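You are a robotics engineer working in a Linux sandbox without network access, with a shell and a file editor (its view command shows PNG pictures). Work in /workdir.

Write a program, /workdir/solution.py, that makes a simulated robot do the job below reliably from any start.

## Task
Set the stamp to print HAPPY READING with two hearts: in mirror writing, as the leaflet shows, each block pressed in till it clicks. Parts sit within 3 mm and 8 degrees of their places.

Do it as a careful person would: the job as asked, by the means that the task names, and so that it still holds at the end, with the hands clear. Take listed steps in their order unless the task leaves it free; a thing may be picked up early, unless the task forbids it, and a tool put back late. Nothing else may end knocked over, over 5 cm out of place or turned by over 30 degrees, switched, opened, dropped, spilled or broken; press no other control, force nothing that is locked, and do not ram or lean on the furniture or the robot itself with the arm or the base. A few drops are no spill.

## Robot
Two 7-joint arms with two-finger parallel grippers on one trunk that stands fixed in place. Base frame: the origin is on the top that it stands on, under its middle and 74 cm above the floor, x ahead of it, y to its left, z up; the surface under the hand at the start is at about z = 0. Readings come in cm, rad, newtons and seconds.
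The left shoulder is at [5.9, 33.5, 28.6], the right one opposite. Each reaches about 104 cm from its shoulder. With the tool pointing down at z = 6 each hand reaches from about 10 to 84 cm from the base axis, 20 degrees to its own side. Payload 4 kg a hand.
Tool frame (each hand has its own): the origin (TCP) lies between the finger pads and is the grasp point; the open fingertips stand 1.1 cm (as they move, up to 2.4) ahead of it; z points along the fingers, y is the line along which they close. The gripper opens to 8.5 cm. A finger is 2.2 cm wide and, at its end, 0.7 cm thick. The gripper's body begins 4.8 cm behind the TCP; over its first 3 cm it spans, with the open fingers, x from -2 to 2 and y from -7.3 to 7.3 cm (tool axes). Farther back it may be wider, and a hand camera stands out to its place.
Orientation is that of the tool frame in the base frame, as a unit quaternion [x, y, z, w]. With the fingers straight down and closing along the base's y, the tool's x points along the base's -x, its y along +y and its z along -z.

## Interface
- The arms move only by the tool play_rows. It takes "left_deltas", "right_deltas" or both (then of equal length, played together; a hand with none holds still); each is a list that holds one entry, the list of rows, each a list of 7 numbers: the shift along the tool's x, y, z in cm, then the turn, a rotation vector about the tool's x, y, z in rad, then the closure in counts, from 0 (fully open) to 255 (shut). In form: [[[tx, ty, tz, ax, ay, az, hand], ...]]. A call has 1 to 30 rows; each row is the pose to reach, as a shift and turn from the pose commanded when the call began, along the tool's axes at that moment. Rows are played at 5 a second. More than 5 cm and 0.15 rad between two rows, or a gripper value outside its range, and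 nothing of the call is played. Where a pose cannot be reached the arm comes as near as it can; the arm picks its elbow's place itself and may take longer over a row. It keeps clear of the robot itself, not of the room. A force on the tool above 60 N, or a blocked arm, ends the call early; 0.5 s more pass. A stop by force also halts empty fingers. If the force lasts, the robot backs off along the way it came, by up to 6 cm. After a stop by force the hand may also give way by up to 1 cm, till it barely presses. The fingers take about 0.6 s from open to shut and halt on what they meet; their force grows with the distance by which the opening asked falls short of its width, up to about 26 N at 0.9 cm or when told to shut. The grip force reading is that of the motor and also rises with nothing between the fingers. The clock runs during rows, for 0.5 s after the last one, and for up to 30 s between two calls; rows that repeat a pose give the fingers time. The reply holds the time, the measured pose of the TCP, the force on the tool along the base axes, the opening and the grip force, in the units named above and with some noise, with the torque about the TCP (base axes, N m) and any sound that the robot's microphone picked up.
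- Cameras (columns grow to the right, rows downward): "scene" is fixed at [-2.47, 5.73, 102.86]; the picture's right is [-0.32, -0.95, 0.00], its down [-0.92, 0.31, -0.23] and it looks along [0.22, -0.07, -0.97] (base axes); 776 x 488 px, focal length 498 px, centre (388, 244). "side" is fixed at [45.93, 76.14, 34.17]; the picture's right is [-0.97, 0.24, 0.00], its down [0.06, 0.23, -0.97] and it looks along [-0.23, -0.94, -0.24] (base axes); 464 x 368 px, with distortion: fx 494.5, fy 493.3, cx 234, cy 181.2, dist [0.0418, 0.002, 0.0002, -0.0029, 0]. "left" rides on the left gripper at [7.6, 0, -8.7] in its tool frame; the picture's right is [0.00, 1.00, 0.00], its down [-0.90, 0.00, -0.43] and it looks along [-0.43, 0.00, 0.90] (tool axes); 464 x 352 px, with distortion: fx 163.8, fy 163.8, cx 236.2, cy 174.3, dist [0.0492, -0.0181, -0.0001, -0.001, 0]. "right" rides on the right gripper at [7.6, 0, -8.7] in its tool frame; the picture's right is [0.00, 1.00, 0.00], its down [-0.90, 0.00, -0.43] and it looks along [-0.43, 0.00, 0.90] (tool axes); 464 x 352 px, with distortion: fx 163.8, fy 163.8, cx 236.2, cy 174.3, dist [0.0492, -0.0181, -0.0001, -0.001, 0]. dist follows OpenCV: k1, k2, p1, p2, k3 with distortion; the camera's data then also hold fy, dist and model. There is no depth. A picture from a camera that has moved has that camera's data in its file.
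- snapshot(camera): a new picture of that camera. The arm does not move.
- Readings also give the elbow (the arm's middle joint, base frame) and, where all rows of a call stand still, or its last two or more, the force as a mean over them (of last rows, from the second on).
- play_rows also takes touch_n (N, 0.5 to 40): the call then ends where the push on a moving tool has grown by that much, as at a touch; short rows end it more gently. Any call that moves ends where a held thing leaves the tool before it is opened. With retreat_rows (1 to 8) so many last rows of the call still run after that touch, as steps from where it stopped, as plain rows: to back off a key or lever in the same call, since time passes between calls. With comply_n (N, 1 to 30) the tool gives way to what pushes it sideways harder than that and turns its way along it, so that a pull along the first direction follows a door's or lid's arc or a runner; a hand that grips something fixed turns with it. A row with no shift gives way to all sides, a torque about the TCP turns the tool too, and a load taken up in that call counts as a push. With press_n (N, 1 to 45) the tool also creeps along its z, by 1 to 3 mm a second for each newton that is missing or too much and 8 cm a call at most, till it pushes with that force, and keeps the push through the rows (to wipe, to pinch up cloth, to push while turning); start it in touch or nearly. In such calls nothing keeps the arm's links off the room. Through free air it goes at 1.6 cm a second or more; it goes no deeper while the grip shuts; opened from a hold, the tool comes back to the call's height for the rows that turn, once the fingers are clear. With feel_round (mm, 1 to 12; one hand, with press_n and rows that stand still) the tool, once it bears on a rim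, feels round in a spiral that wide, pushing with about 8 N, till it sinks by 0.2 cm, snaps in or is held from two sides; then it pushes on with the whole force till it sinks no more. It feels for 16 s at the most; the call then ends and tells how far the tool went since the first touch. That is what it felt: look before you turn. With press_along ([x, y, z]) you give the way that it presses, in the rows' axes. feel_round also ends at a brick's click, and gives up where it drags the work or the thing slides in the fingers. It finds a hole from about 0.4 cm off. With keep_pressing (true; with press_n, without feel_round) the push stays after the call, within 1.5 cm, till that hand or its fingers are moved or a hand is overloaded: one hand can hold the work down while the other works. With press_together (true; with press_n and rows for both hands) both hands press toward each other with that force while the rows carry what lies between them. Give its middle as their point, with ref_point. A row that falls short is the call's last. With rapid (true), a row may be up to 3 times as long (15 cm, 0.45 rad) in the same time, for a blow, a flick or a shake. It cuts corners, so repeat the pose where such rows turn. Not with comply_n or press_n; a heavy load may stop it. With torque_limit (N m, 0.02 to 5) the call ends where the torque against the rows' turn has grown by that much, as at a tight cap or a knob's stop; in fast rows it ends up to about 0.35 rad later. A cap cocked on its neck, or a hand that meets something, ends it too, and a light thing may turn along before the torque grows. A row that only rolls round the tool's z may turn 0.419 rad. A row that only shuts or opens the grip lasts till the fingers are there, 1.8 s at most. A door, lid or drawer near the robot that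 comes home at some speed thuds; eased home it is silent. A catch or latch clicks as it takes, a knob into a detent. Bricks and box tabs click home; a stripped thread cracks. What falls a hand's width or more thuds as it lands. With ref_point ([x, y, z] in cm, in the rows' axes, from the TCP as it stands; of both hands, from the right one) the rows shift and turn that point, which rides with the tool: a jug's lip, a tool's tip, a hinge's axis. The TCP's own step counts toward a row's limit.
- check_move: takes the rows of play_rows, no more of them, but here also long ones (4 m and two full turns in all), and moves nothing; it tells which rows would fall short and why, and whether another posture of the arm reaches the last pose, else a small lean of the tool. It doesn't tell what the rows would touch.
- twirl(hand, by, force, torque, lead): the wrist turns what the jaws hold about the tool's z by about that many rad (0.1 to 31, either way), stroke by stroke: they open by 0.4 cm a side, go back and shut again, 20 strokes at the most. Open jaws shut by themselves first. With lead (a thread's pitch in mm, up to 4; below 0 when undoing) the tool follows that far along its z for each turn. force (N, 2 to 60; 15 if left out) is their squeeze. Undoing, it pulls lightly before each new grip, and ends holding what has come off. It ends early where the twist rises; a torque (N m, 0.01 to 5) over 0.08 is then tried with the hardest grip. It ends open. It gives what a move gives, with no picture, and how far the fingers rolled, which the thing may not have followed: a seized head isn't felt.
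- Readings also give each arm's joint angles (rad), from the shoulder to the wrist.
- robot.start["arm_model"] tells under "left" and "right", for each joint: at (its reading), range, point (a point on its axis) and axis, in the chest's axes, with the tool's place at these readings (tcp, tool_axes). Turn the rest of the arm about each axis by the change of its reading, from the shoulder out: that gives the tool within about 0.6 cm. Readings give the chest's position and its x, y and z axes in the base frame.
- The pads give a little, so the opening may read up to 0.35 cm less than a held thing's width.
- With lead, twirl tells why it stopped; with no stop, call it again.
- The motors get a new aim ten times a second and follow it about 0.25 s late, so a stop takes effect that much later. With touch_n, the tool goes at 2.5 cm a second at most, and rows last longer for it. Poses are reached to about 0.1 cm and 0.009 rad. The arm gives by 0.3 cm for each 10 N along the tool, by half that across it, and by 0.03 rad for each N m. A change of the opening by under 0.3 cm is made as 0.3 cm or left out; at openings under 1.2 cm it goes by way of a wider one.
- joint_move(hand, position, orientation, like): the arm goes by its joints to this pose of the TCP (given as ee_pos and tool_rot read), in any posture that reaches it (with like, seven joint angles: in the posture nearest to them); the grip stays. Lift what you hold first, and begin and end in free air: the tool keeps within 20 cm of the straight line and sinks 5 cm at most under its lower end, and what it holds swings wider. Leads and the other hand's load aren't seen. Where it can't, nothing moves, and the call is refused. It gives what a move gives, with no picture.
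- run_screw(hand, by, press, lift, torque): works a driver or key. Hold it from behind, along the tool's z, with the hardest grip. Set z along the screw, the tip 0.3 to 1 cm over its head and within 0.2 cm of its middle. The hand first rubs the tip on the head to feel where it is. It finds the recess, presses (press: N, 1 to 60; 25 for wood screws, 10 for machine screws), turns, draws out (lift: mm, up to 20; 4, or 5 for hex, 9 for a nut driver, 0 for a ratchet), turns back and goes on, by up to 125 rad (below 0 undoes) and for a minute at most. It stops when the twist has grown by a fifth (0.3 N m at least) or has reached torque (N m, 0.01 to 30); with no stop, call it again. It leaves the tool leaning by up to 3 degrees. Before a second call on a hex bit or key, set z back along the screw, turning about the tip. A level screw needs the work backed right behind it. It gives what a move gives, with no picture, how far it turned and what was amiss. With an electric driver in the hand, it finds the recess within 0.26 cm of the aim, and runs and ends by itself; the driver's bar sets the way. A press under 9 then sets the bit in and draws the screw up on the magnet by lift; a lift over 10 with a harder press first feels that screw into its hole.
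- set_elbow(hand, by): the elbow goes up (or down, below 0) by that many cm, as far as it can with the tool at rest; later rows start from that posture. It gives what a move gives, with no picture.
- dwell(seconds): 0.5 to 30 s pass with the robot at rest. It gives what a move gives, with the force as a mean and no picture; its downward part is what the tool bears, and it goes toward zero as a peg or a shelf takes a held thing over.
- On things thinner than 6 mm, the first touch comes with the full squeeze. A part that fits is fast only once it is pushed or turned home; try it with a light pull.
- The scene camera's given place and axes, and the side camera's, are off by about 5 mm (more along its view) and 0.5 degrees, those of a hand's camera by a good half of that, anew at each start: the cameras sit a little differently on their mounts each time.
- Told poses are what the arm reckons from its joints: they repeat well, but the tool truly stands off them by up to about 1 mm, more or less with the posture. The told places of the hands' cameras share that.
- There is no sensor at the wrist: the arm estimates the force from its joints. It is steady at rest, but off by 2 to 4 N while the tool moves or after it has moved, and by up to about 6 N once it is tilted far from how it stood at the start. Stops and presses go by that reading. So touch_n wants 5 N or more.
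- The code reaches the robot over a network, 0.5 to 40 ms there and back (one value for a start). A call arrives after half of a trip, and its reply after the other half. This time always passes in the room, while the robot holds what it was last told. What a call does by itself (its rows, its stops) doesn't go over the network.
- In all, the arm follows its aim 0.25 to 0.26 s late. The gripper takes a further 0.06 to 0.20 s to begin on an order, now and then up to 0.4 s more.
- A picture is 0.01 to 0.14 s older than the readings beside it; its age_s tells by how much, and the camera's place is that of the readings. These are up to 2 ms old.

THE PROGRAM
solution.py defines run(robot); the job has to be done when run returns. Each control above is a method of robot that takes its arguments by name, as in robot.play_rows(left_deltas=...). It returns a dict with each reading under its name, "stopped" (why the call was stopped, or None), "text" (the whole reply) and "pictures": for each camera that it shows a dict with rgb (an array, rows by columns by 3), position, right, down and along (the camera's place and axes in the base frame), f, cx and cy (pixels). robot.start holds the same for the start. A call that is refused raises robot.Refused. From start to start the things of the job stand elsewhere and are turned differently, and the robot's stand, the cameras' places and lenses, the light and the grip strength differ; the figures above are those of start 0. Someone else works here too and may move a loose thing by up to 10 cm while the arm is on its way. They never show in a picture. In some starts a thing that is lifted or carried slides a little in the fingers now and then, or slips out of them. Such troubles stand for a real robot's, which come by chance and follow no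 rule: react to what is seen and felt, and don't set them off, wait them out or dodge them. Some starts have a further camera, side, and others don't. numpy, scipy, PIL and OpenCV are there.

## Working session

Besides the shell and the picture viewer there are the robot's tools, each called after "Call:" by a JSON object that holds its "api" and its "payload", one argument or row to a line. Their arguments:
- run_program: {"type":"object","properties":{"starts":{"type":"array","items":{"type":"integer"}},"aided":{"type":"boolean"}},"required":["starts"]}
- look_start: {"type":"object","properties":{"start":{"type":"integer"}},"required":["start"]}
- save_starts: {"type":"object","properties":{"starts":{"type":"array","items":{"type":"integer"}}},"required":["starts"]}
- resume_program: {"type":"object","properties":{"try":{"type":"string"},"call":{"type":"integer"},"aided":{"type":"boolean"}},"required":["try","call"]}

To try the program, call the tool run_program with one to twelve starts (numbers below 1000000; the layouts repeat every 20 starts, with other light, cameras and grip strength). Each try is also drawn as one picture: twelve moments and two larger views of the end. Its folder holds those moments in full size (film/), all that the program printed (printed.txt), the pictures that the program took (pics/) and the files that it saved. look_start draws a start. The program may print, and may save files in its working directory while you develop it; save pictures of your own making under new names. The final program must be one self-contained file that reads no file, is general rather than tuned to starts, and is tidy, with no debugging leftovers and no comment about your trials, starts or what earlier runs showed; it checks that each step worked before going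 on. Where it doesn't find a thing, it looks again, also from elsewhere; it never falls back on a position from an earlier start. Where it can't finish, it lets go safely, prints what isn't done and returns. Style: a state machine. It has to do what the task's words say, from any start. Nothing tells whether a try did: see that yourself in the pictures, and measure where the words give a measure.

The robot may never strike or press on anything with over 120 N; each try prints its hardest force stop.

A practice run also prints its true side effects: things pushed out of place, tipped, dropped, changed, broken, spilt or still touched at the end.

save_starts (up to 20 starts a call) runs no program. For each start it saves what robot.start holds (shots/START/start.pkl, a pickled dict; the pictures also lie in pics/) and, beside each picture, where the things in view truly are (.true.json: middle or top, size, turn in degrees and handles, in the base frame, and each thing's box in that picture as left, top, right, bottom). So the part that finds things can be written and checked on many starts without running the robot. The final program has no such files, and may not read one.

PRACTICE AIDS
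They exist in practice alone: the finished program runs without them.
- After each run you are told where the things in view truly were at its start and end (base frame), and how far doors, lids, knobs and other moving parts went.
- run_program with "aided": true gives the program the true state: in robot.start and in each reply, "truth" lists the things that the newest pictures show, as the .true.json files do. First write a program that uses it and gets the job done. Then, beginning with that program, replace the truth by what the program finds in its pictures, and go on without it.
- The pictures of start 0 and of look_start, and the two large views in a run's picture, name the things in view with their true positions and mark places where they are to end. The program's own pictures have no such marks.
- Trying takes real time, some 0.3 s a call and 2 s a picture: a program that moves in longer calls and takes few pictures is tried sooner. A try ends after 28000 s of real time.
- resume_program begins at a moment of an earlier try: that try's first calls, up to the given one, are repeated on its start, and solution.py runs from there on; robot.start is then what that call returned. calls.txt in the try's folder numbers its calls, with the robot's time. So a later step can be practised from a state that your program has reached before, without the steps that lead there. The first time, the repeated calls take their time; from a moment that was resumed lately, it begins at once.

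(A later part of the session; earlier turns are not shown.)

View /workdir/runs/023_start44/film.png

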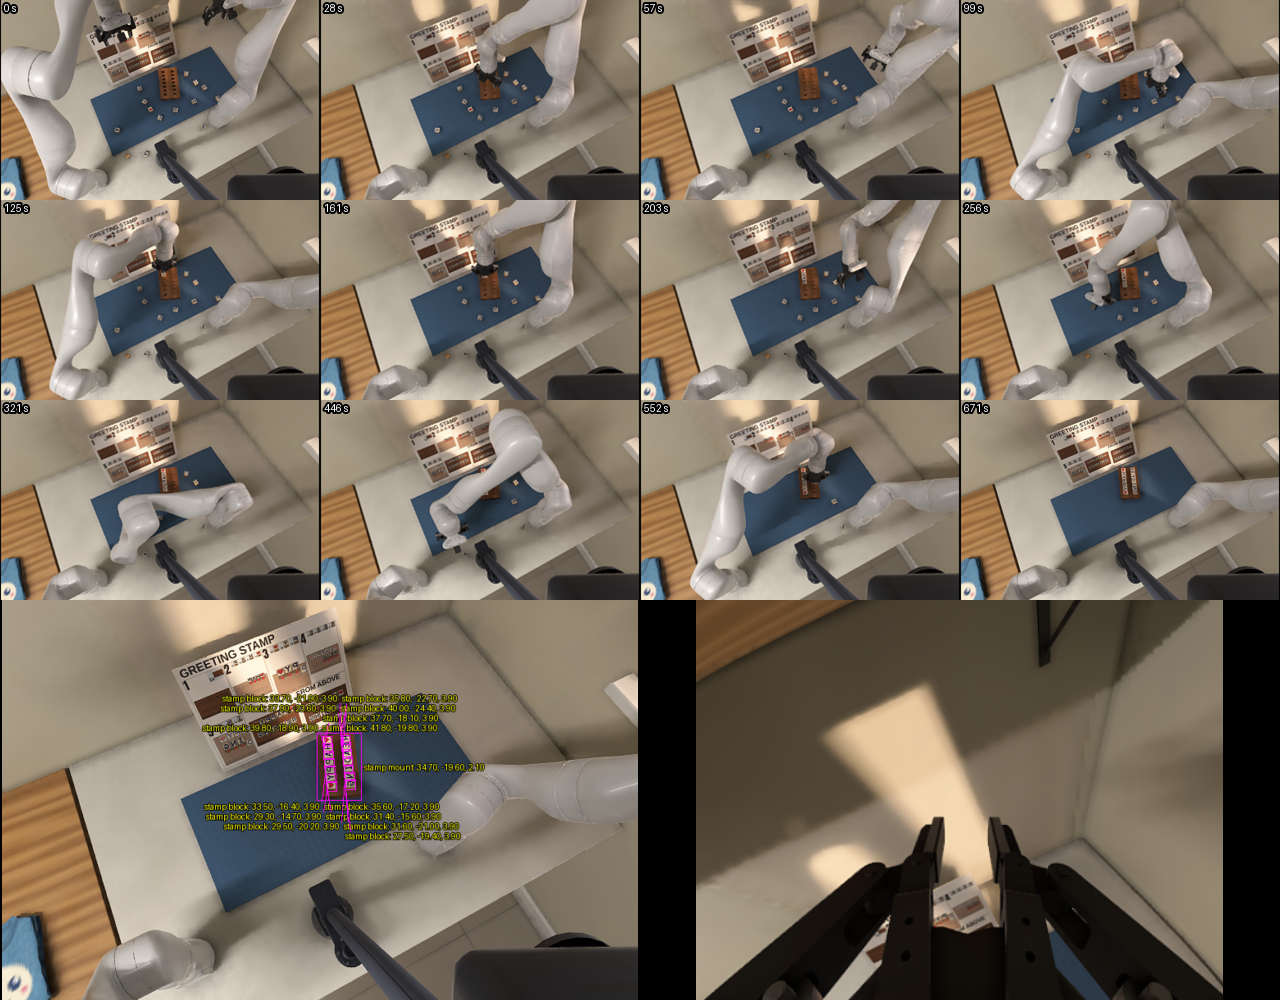

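```bash
cd /workdir && ls runs/023_start44/pics/*.png | head -12; ls runs/023_start44/pics/*.png | tail -3; python3 - <<'E'
import cv2,glob,numpy as np
p=sorted(glob.glob('/workdir/runs/023_start44/pics/*.png'))
hand=[x for x in p if 'left' in x or 'right' in x]
sel=hand[2:8]+hand[-3:]
ims=[cv2.resize(cv2.imread(x),None,fx=1.3,fy=1.3,interpolation=cv2.INTER_CUBIC) for x in sel]
cv2.imwrite('/workdir/dev/a.png',np.vstack([np.hstack(ims[k:k+3]) for k in (0,3,6)]))
s=[x for x in sorted(glob.glob('/workdir/shots/*/pics/000_side.png'))]
print(len(s), s)
E
```

```text
runs/023_start44/pics/000_left.png
runs/023_start44/pics/000_right.png
runs/023_start44/pics/000_scene.png
runs/023_start44/pics/000_side.png
runs/023_start44/pics/004_left.png
runs/023_start44/pics/006_left.png
runs/023_start44/pics/009_left.png
runs/023_start44/pics/018_right.png
runs/023_start44/pics/020_right.png
runs/023_start44/pics/023_right.png
runs/023_start44/pics/030_right.png
runs/023_start44/pics/033_right.png
runs/023_start44/pics/507_left.png
runs/023_start44/pics/509_left.png
runs/023_start44/pics/511_left.png
20 ['/workdir/shots/0/pics/000_side.png', '/workdir/shots/1/pics/000_side.png', '/workdir/shots/10/pics/000_side.png', '/workdir/shots/11/pics/000_side.png', '/workdir/shots/12/pics/000_side.png', '/workdir/shots/13/pics/000_side.png', '/workdir/shots/14/pics/000_side.png', '/workdir/shots/15/pics/000_side.png', '/workdir/shots/16/pics/000_side.png', '/workdir/shots/17/pics/000_side.png', '/workdir/shots/18/pics/000_side.png', '/workdir/shots/19/pics/000_side.png', '/workdir/shots/2/pics/000_side.png', '/workdir/shots/3/pics/000_side.png', '/workdir/shots/4/pics/000_side.png', '/workdir/shots/5/pics/000_side.png', '/workdir/shots/6/pics/000_side.png', '/workdir/shots/7/pics/000_side.png', '/workdir/shots/8/pics/000_side.png',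 '/workdir/shots/9/pics/000_side.png']
```

View /workdir/dev/a.png

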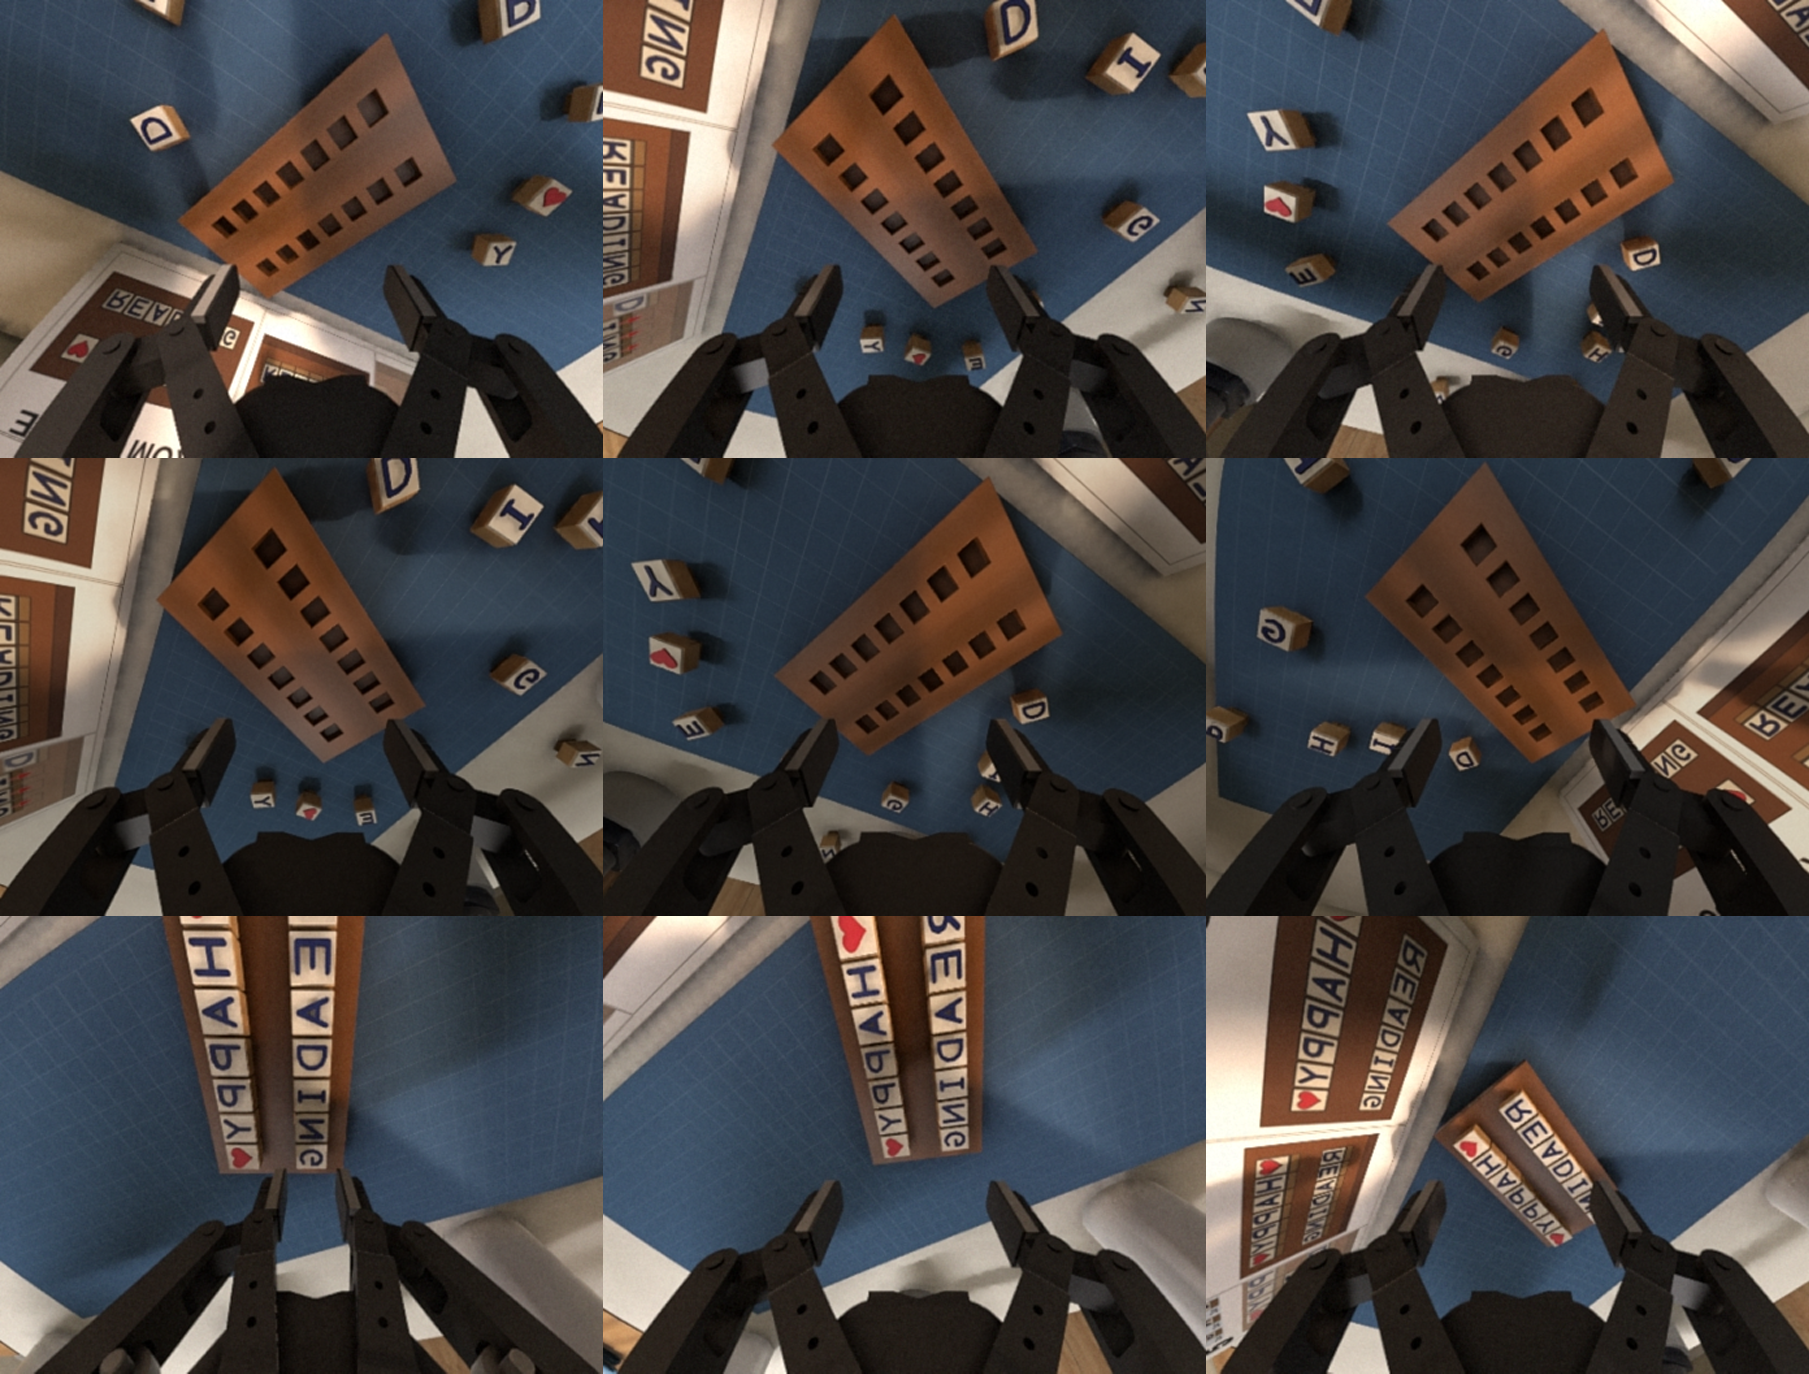

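Call:
{"api": "run_program", "payload": {
  "starts": [46,47,48,49,50,51,52]
}}

```text
start 46: the program ran to its end; ended at 731 s after 533 calls; force stops 0; side effects: none; picture: runs/024_start46/film.png
truly, at the start (base frame, cm): stamp mount middle [28.0, -14.7, 2.1], turned -90.0 degrees; stamp block middle [44.3, -10.8, 2.1], turned 115.0 degrees; stamp block middle [38.9, -20.8, 2.1], turned -1.0 degrees; stamp block middle [12.9, -2.8, 1.3], turned 30.0 degrees; stamp block middle [38.6, 4.6, 2.1], turned 102.0 degrees; stamp block middle [15.5, -24.9, 1.2], turned -111.0 degrees; stamp block middle [38.3, 9.6, 2.1], turned 17.0 degrees; stamp block middle [13.3, 5.3, 1.3], turned -6.0 degrees; stamp block middle [19.1, -13.0, 2.1], turned -142.0 degrees; stamp block middle [12.9, -17.6, 1.3], turned 130.0 degrees; stamp block middle [17.7, -5.7, 2.1], turned -26.0 degrees; stamp block middle [39.2, 16.5, 2.1], turned 59.0 degrees; stamp block middle [34.7, -26.6, 2.1], turned 113.0 degrees; stamp block middle [27.5, -39.8, 2.1], turned 110.0 degrees; stamp block middle [16.1, -31.8, 1.3], turned -40.0 degrees; greeting stamp leaflet middle [61.7, -6.0, 13.3], turned -88.0 degrees
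truly, at the end (base frame, cm): stamp mount middle [28.0, -14.9, 2.1], turned -90.0 degrees; stamp block middle [30.5, -21.7, 3.9], turned -90.0 degrees; stamp block middle [30.5, -19.5, 3.9], turned 89.0 degrees; stamp block middle [25.5, -17.2, 3.9], turned -91.0 degrees; stamp block middle [30.5, -15.0, 3.9], turned -90.0 degrees; stamp block middle [30.5, -12.7, 3.9], turned -90.0 degrees; stamp block middle [30.6, -10.5, 3.9], turned -91.0 degrees; stamp block middle [30.6, -8.2, 3.9], turned -91.0 degrees; stamp block middle [25.5, -21.7, 3.9], turned -90.0 degrees; stamp block middle [25.5, -19.4, 3.9], turned -91.0 degrees; stamp block middle [30.5, -17.2, 3.9], turned -90.0 degrees; stamp block middle [25.5, -14.9, 3.9], turned -91.0 degrees; stamp block middle [25.6, -12.7, 3.9], turned 90.0 degrees; stamp block middle [25.6, -10.4, 3.9], turned 89.0 degrees; stamp block middle [25.6, -8.2, 3.9], turned -91.0 degrees; colour wheel leaflet middle [63.4, -42.0, 101.3], turned -90.0 degrees
align: the block has slid in the fingers
inspect: a block is not where it was seen
The stamp is set.

start 47: the program ran to its end; ended at 672 s after 469 calls; force stops 0; side effects: none; picture: runs/024_start47/film.png
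truly, at the start (base frame, cm): stamp mount middle [31.3, -16.2, 2.1], turned -54.0 degrees; stamp block middle [39.9, -30.7, 2.1], turned -62.0 degrees; stamp block middle [33.1, -37.4, 2.1], turned 72.0 degrees; stamp block middle [24.2, 15.8, 2.1], turned -70.0 degrees; stamp block middle [40.0, 4.8, 2.1], turned -109.0 degrees; stamp block middle [8.2, -45.6, 1.3], turned -44.0 degrees; stamp block middle [32.1, 5.3, 2.1], turned -136.0 degrees; stamp block middle [28.5, 16.9, 2.1], turned 89.0 degrees; stamp block middle [17.8, 4.9, 2.1], turned 64.0 degrees; stamp block middle [16.5, -1.3, 1.3], turned -168.0 degrees; stamp block middle [12.4, -12.7, 1.3], turned -89.0 degrees; stamp block middle [32.4, 1.0, 2.1], turned 61.0 degrees; stamp block middle [38.7, -37.4, 2.1], turned 112.0 degrees; stamp block middle [20.5, -31.4, 2.1], turned -15.0 degrees; stamp block middle [14.9, -23.7, 1.1], turned -12.0 degrees; greeting stamp leaflet middle [62.1, -10.4, 13.3], turned -89.0 degrees
truly, at the end (base frame, cm): stamp mount middle [31.8, -16.5, 2.1], turned -54.0 degrees; stamp block middle [37.8, -20.5, 3.9], turned -54.0 degrees; stamp block middle [36.5, -18.7, 3.9], turned 125.0 degrees; stamp block middle [35.1, -16.8, 3.9], turned -54.0 degrees; stamp block middle [33.8, -15.0, 3.9], turned -54.0 degrees; stamp block middle [32.5, -13.2, 3.9], turned -54.0 degrees; stamp block middle [31.2, -11.4, 3.9], turned -54.0 degrees; stamp block middle [29.9, -9.5, 3.9], turned -54.0 degrees; stamp block middle [33.7, -23.4, 3.9], turned -54.0 degrees; stamp block middle [32.4, -21.6, 3.9], turned -54.0 degrees; stamp block middle [31.1, -19.8, 3.9], turned -55.0 degrees; stamp block middle [29.8, -17.9, 3.9], turned -55.0 degrees; stamp block middle [28.5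, -16.1, 3.9], turned 125.0 degrees; stamp block middle [27.1, -14.3, 3.9], turned -54.0 degrees; stamp block middle [25.8, -12.5, 3.9], turned -55.0 degrees; colour wheel leaflet middle [63.4, -52.0, 101.3], turned -90.0 degrees
grasp: the fingers did not close on the block
The stamp is set.

start 48: the program ran to its end; ended at 667 s after 494 calls; force stops 0; side effects: none; picture: runs/024_start48/film.png
truly, at the start (base frame, cm): stamp mount middle [37.9, 1.5, 2.1], turned 150.0 degrees; stamp block middle [27.7, -13.0, 2.1], turned 25.0 degrees; stamp block middle [41.2, -10.6, 2.1], turned -137.0 degrees; stamp block middle [19.4, 4.9, 2.1], turned 148.0 degrees; stamp block middle [41.7, 14.5, 2.1], turned -96.0 degrees; stamp block middle [9.9, -11.5, 1.3], turned 148.0 degrees; stamp block middle [35.9, 26.7, 2.1], turned 107.0 degrees; stamp block middle [20.5, 33.0, 2.1], turned -46.0 degrees; stamp block middle [14.5, 22.0, 1.2], turned -101.0 degrees; stamp block middle [15.0, -1.6, 1.2], turned -83.0 degrees; stamp block middle [18.6, 27.6, 2.1], turned 42.0 degrees; stamp block middle [36.8, 18.3, 2.1], turned 59.0 degrees; stamp block middle [35.8, -16.2, 2.1], turned 93.0 degrees; stamp block middle [16.1, -15.1, 1.3], turned -69.0 degrees; stamp block middle [10.4, -6.5, 1.3], turned 180.0 degrees; greeting stamp leaflet middle [61.0, 4.5, 13.3], turned -90.0 degrees
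truly, at the end (base frame, cm): stamp mount middle [38.1, 1.3, 2.1], turned 151.0 degrees; stamp block middle [45.3, 0.2, 3.9], turned -29.0 degrees; stamp block middle [43.3, 1.3, 3.9], turned 151.0 degrees; stamp block middle [41.3, 2.4, 3.9], turned -29.0 degrees; stamp block middle [39.4, 3.5, 3.9], turned -29.0 degrees; stamp block middle [37.4, 4.6, 3.9], turned -29.0 degrees; stamp block middle [35.4, 5.7, 3.9], turned -29.0 degrees; stamp block middle [33.5, 6.8, 3.9], turned -29.0 degrees; stamp block middle [42.8, -4.1, 3.9], turned -29.0 degrees; stamp block middle [40.9, -3.1, 3.9], turned -29.0 degrees; stamp block middle [38.9, -2.0, 3.9], turned -30.0 degrees; stamp block middle [36.9, -0.9, 3.9], turned -29.0 degrees; stamp block middle [35.0, 0.2, 3.9], turned 151.0 degrees; stamp block middle [33.0, 1.3, 3.9], turned -30.0 degrees; stamp block middle [31.0, 2.4, 3.9], turned -29.0 degrees; colour wheel leaflet middle [63.4, -32.0, 101.3], turned -90.0 degrees
align: the block has slid in the fingers
The stamp is set.

start 49: the program ran to its end; ended at 723 s after 521 calls; force stops 0; side effects: none; picture: runs/024_start49/film.png
truly, at the start (base frame, cm): stamp mount middle [29.5, 4.5, 2.1], turned -90.0 degrees; stamp block middle [28.2, -14.5, 2.1], turned -170.0 degrees; stamp block middle [37.4, 1.9, 2.1], turned 89.0 degrees; stamp block middle [4.9, 19.2, 1.3], turned 118.0 degrees; stamp block middle [38.9, 12.1, 2.1], turned 151.0 degrees; stamp block middle [20.2, 6.5, 2.1], turned 149.0 degrees; stamp block middle [44.0, 2.9, 2.1], turned 23.0 degrees; stamp block middle [20.1, 38.6, 2.1], turned -129.0 degrees; stamp block middle [19.5, 22.8, 2.1], turned -141.0 degrees; stamp block middle [19.3, -2.4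, 2.1], turned -15.0 degrees; stamp block middle [21.7, 11.1, 2.1], turned 81.0 degrees; stamp block middle [31.8, 18.5, 2.1], turned -16.0 degrees; stamp block middle [37.8, -10.4, 2.1], turned -11.0 degrees; stamp block middle [13.1, 15.9, 1.3], turned -73.0 degrees; stamp block middle [10.1, -21.8, 1.3], turned -142.0 degrees; greeting stamp leaflet middle [61.4, 8.5, 13.3], turned -90.0 degrees
truly, at the end (base frame, cm): stamp mount middle [29.6, 4.6, 2.1], turned -90.0 degrees; stamp block middle [32.0, -2.2, 3.9], turned -90.0 degrees; stamp block middle [32.1, 0.1, 3.9], turned -91.0 degrees; stamp block middle [27.1, 2.4, 3.9], turned -90.0 degrees; stamp block middle [32.1, 6.8, 3.9], turned -91.0 degrees; stamp block middle [32.1, 4.6, 3.9], turned -91.0 degrees; stamp block middle [32.1, 9.1, 3.9], turned -91.0 degrees; stamp block middle [32.1, 11.3, 3.9], turned -92.0 degrees; stamp block middle [27.0, -2.1, 3.9], turned -91.0 degrees; stamp block middle [27.1, 0.1, 3.9], turned -91.0 degrees; stamp block middle [32.1, 2.3, 3.9], turned -91.0 degrees; stamp block middle [27.1, 4.6, 3.9], turned -90.0 degrees; stamp block middle [27.1, 6.9, 3.9], turned 90.0 degrees; stamp block middle [27.1, 9.1, 3.9], turned -91.0 degrees; stamp block middle [27.1, 11.4, 3.9], turned -91.0 degrees; colour wheel leaflet middle [63.4, -32.0, 101.3], turned -90.0 degrees
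approach: the block does not lie as it did
The stamp is set.

start 50: the program ran to its end; ended at 575 s after 438 calls; force stops 0; side effects: none; picture: runs/024_start50/film.png
truly, at the start (base frame, cm): stamp mount middle [36.0, -5.0, 2.1], turned -75.0 degrees; stamp block middle [41.1, 18.7, 2.1], turned 136.0 degrees; stamp block middle [27.5, -17.9, 2.1], turned -105.0 degrees; stamp block middle [25.4, 25.7, 2.1], turned -80.0 degrees; stamp block middle [31.3, 11.1, 2.1], turned 115.0 degrees; stamp block middle [13.2, -12.0, 1.3], turned 81.0 degrees; stamp block middle [41.6, 24.0, 2.1], turned -28.0 degrees; stamp block middle [14.1, 11.9, 1.3], turned -15.0 degrees; stamp block middle [16.2, -0.3, 1.3], turned -71.0 degrees; stamp block middle [20.2, 11.1, 2.1], turned -28.0 degrees; stamp block middle [11.4, 38.6, 1.1], turned 169.0 degrees; stamp block middle [37.0, 22.4, 2.1], turned -101.0 degrees; stamp block middle [34.0, 17.8, 2.1], turned 64.0 degrees; stamp block middle [28.8, -28.3, 2.1], turned -110.0 degrees; stamp block middle [14.3, 4.8, 1.3], turned -1.0 degrees; project board middle [34.0, 4.5, 0.4], turned -90.0 degrees
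truly, at the end (base frame, cm): stamp mount middle [36.0, -4.8, 2.1], turned -74.0 degrees; stamp block middle [40.3, -10.6, 3.9], turned -73.0 degrees; stamp block middle [39.6, -8.4, 3.9], turned -74.0 degrees; stamp block middle [39.0, -6.3, 3.9], turned -74.0 degrees; stamp block middle [38.4, -4.1, 3.9], turned -74.0 degrees; stamp block middle [37.8, -2.0, 3.9], turned -73.0 degrees; stamp block middle [37.2, 0.2, 3.9], turned -74.0 degrees; stamp block middle [36.5, 2.4, 3.9], turned -74.0 degrees; stamp block middle [35.5, -12.0, 3.9], turned -74.0 degrees; stamp block middle [34.8, -9.8, 3.9], turned -74.0 degrees; stamp block middle [34.2, -7.7, 3.9], turned -74.0 degrees; stamp block middle [33.6, -5.5, 3.9], turned -74.0 degrees; stamp block middle [33.0, -3.3, 3.9], turned 106.0 degrees; stamp block middle [32.4, -1.2, 3.9], turned 106.0 degrees; stamp block middle [31.7, 1.0, 3.9], turned -73.0 degrees; colour wheel leaflet middle [63.4, -32.0, 101.3], turned -90.0 degrees
align: the block has slid in the fingers
align: the block has slid in the fingers
The stamp is set.

start 51: the program ran to its end; ended at 656 s after 437 calls; force stops 0; side effects: none; picture: runs/024_start51/film.png
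truly, at the start (base frame, cm): stamp mount middle [29.5, -5.5, 2.1], turned -90.0 degrees; stamp block middle [27.5, -17.2, 2.1], turned 83.0 degrees; stamp block middle [41.8, -3.9, 2.1], turned 115.0 degrees; stamp block middle [23.1, 28.1, 2.1], turned 117.0 degrees; stamp block middle [37.3, -1.1, 2.1], turned 162.0 degrees; stamp block middle [19.1, -23.7, 2.1], turned -89.0 degrees; stamp block middle [40.0, 7.7, 2.1], turned 121.0 degrees; stamp block middle [20.5, -5.7, 2.1], turned -168.0 degrees; stamp block middle [26.2, 18.8, 2.1], turned 119.0 degrees; stamp block middle [18.2, -36.6, 2.1], turned -1.0 degrees; stamp block middle [10.4, -13.3, 1.3], turned 3.0 degrees; stamp block middle [33.2, -22.5, 2.1], turned 81.0 degrees; stamp block middle [38.2, -9.8, 2.1], turned -43.0 degrees; stamp block middle [10.0, -7.6, 1.3], turned 119.0 degrees; stamp block middle [7.3, -21.5, 1.3], turned 120.0 degrees; greeting stamp leaflet middle [63.0, -6.7, 13.3], turned -90.0 degrees
truly, at the end (base frame, cm): stamp mount middle [29.5, -5.6, 2.1], turned -90.0 degrees; stamp block middle [32.0, 1.2, 3.9], turned -90.0 degrees; stamp block middle [32.0, -10.1, 3.9], turned 90.0 degrees; stamp block middle [27.0, -7.8, 3.9], turned -90.0 degrees; stamp block middle [32.0, -5.6, 3.9], turned -90.0 degrees; stamp block middle [32.0, -3.3, 3.9], turned -90.0 degrees; stamp block middle [32.0, -1.1, 3.9], turned -90.0 degrees; stamp block middle [32.0, -12.3, 3.9], turned -90.0 degrees; stamp block middle [27.0, -12.3, 3.9], turned -90.0 degrees; stamp block middle [27.0, -10.1, 3.9], turned -90.0 degrees; stamp block middle [32.0, -7.8, 3.9], turned -90.0 degrees; stamp block middle [27.0, -5.6, 3.9], turned -90.0 degrees; stamp block middle [27.0, -3.3, 3.9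], turned 90.0 degrees; stamp block middle [27.0, -1.1, 3.9], turned 90.0 degrees; stamp block middle [27.0, 1.2, 3.9], turned -90.0 degrees; colour wheel leaflet middle [63.4, -42.0, 101.3], turned -90.0 degrees
inspect: a block is not where it was seen
approach: the left hand did not arrive: it fell short
approach: the left hand did not arrive: it fell short
approach: the block does not lie as it did
approach: the left hand did not arrive: it fell short
approach: the block does not lie as it did
approach: the block does not lie as it did
The stamp is set.

start 52: the program ran to its end; ended at 574 s after 432 calls; force stops 0; side effects: none; picture: runs/024_start52/film.png
truly, at the start (base frame, cm): stamp mount middle [29.5, -5.5, 2.1], turned -90.0 degrees; stamp block middle [32.5, 7.7, 2.1], turned 173.0 degrees; stamp block middle [42.6, -22.3, 2.1], turned -105.0 degrees; stamp block middle [12.8, -9.6, 1.3], turned 97.0 degrees; stamp block middle [43.0, 5.5, 2.1], turned 134.0 degrees; stamp block middle [12.8, -39.2, 1.3], turned 22.0 degrees; stamp block middle [32.2, 16.1, 2.1], turned 49.0 degrees; stamp block middle [19.7, 22.9, 2.1], turned -15.0 degrees; stamp block middle [17.6, 17.8, 2.1], turned 159.0 degrees; stamp block middle [16.1, 1.6, 1.3], turned -141.0 degrees; stamp block middle [20.9, -2.5, 2.1], turned -164.0 degrees; stamp block middle [36.6, 11.1, 2.1], turned 73.0 degrees; stamp block middle [40.9, -27.7, 2.1], turned 96.0 degrees; stamp block middle [27.2, -38.3, 2.1], turned -151.0 degrees; stamp block middle [18.6, -6.9, 2.1], turned 107.0 degrees; greeting stamp leaflet middle [62.4, -5.8, 13.3], turned -92.0 degrees
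truly, at the end (base frame, cm): stamp mount middle [29.5, -5.6, 2.1], turned -89.0 degrees; stamp block middle [32.0, -12.4, 3.9], turned -89.0 degrees; stamp block middle [32.0, -10.1, 3.9], turned -90.0 degrees; stamp block middle [27.0, -7.9, 3.9], turned -90.0 degrees; stamp block middle [32.0, -5.6, 3.9], turned -89.0 degrees; stamp block middle [32.0, -3.4, 3.9], turned -89.0 degrees; stamp block middle [31.9, -1.1, 3.9], turned -89.0 degrees; stamp block middle [31.9, 1.1, 3.9], turned -90.0 degrees; stamp block middle [27.0, -12.4, 3.9], turned -89.0 degrees; stamp block middle [27.0, -10.2, 3.9], turned -89.0 degrees; stamp block middle [32.0, -7.9, 3.9], turned -90.0 degrees; stamp block middle [27.0, -5.7, 3.9], turned -89.0 degrees; stamp block middle [27.0, -3.4, 3.9], turned 91.0 degrees; stamp block middle [26.9, -1.2, 3.9], turned -90.0 degrees; stamp block middle [26.9, 1.1, 3.9], turned -89.0 degrees; colour wheel leaflet middle [63.4, -42.0, 101.3], turned -90.0 degrees
inspect: a block is not where it was seen
The stamp is set.
```

```bash
cd /workdir && md5sum solution.py dev/final_a.py && cat > dev/res_024.txt <<'E'
46: 28.0 -14.9 -90; 30.5 -21.7 3.9 -90; 30.5 -19.5 3.9 89; 25.5 -17.2 3.9 -91; 30.5 -15.0 3.9 -90; 30.5 -12.7 3.9 -90; 30.6 -10.5 3.9 -91; 30.6 -8.2 3.9 -91; 25.5 -21.7 3.9 -90; 25.5 -19.4 3.9 -91; 30.5 -17.2 3.9 -90; 25.5 -14.9 3.9 -91; 25.6 -12.7 3.9 90; 25.6 -10.4 3.9 89; 25.6 -8.2 3.9 -91
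47: 31.8 -16.5 -54; 37.8 -20.5 3.9 -54; 36.5 -18.7 3.9 125; 35.1 -16.8 3.9 -54; 33.8 -15.0 3.9 -54; 32.5 -13.2 3.9 -54; 31.2 -11.4 3.9 -54; 29.9 -9.5 3.9 -54; 33.7 -23.4 3.9 -54; 32.4 -21.6 3.9 -54; 31.1 -19.8 3.9 -55; 29.8 -17.9 3.9 -55; 28.5 -16.1 3.9 125; 27.1 -14.3 3.9 -54; 25.8 -12.5 3.9 -55
48: 38.1 1.3 151; 45.3 0.2 3.9 -29; 43.3 1.3 3.9 151; 41.3 2.4 3.9 -29; 39.4 3.5 3.9 -29; 37.4 4.6 3.9 -29; 35.4 5.7 3.9 -29; 33.5 6.8 3.9 -29; 42.8 -4.1 3.9 -29; 40.9 -3.1 3.9 -29; 38.9 -2.0 3.9 -30; 36.9 -0.9 3.9 -29; 35.0 0.2 3.9 151; 33.0 1.3 3.9 -30; 31.0 2.4 3.9 -29
49: 29.6 4.6 -90; 32.0 -2.2 3.9 -90; 32.1 0.1 3.9 -91; 27.1 2.4 3.9 -90; 32.1 6.8 3.9 -91; 32.1 4.6 3.9 -91; 32.1 9.1 3.9 -91; 32.1 11.3 3.9 -92; 27.0 -2.1 3.9 -91; 27.1 0.1 3.9 -91; 32.1 2.3 3.9 -91; 27.1 4.6 3.9 -90; 27.1 6.9 3.9 90; 27.1 9.1 3.9 -91; 27.1 11.4 3.9 -91
50: 36.0 -4.8 -74; 40.3 -10.6 3.9 -73; 39.6 -8.4 3.9 -74; 39.0 -6.3 3.9 -74; 38.4 -4.1 3.9 -74; 37.8 -2.0 3.9 -73; 37.2 0.2 3.9 -74; 36.5 2.4 3.9 -74; 35.5 -12.0 3.9 -74; 34.8 -9.8 3.9 -74; 34.2 -7.7 3.9 -74; 33.6 -5.5 3.9 -74; 33.0 -3.3 3.9 106; 32.4 -1.2 3.9 106; 31.7 1.0 3.9 -73
51: 29.5 -5.6 -90; 32.0 1.2 3.9 -90; 32.0 -10.1 3.9 90; 27.0 -7.8 3.9 -90; 32.0 -5.6 3.9 -90; 32.0 -3.3 3.9 -90; 32.0 -1.1 3.9 -90; 32.0 -12.3 3.9 -90; 27.0 -12.3 3.9 -90; 27.0 -10.1 3.9 -90; 32.0 -7.8 3.9 -90; 27.0 -5.6 3.9 -90; 27.0 -3.3 3.9 90; 27.0 -1.1 3.9 90; 27.0 1.2 3.9 -90
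52: 29.5 -5.6 -89; 32.0 -12.4 3.9 -89; 32.0 -10.1 3.9 -90; 27.0 -7.9 3.9 -90; 32.0 -5.6 3.9 -89; 32.0 -3.4 3.9 -89; 31.9 -1.1 3.9 -89; 31.9 1.1 3.9 -90; 27.0 -12.4 3.9 -89; 27.0 -10.2 3.9 -89; 32.0 -7.9 3.9 -90; 27.0 -5.7 3.9 -89; 27.0 -3.4 3.9 91; 26.9 -1.2 3.9 -90; 26.9 1.1 3.9 -89
E
python3 dev/check.py < dev/res_024.txt
```

```text
05d347a52c19de0f1b3c83be6dc1fc5c  solution.py
05d347a52c19de0f1b3c83be6dc1fc5c  dev/final_a.py
46 OK  *HAPPY*READING flip 0 worst 1.4 mm, 1 deg z 3.9 3.9
47 OK  *HAPPY*READING flip 0 worst 0.8 mm, 1 deg z 3.9 3.9
48 OK  *HAPPY*READING flip 180 worst 1.0 mm, 1 deg z 3.9 3.9
49 OK  *HAPPY*READING flip 0 worst 1.1 mm, 2 deg z 3.9 3.9
50 OK  *HAPPY*READING flip 0 worst 0.6 mm, 1 deg z 3.9 3.9
51 OK  *HAPPY*READING flip 0 worst 0.5 mm, 0 deg z 3.9 3.9
52 OK  *HAPPY*READING flip 0 worst 1.5 mm, 1 deg z 3.9 3.9
```

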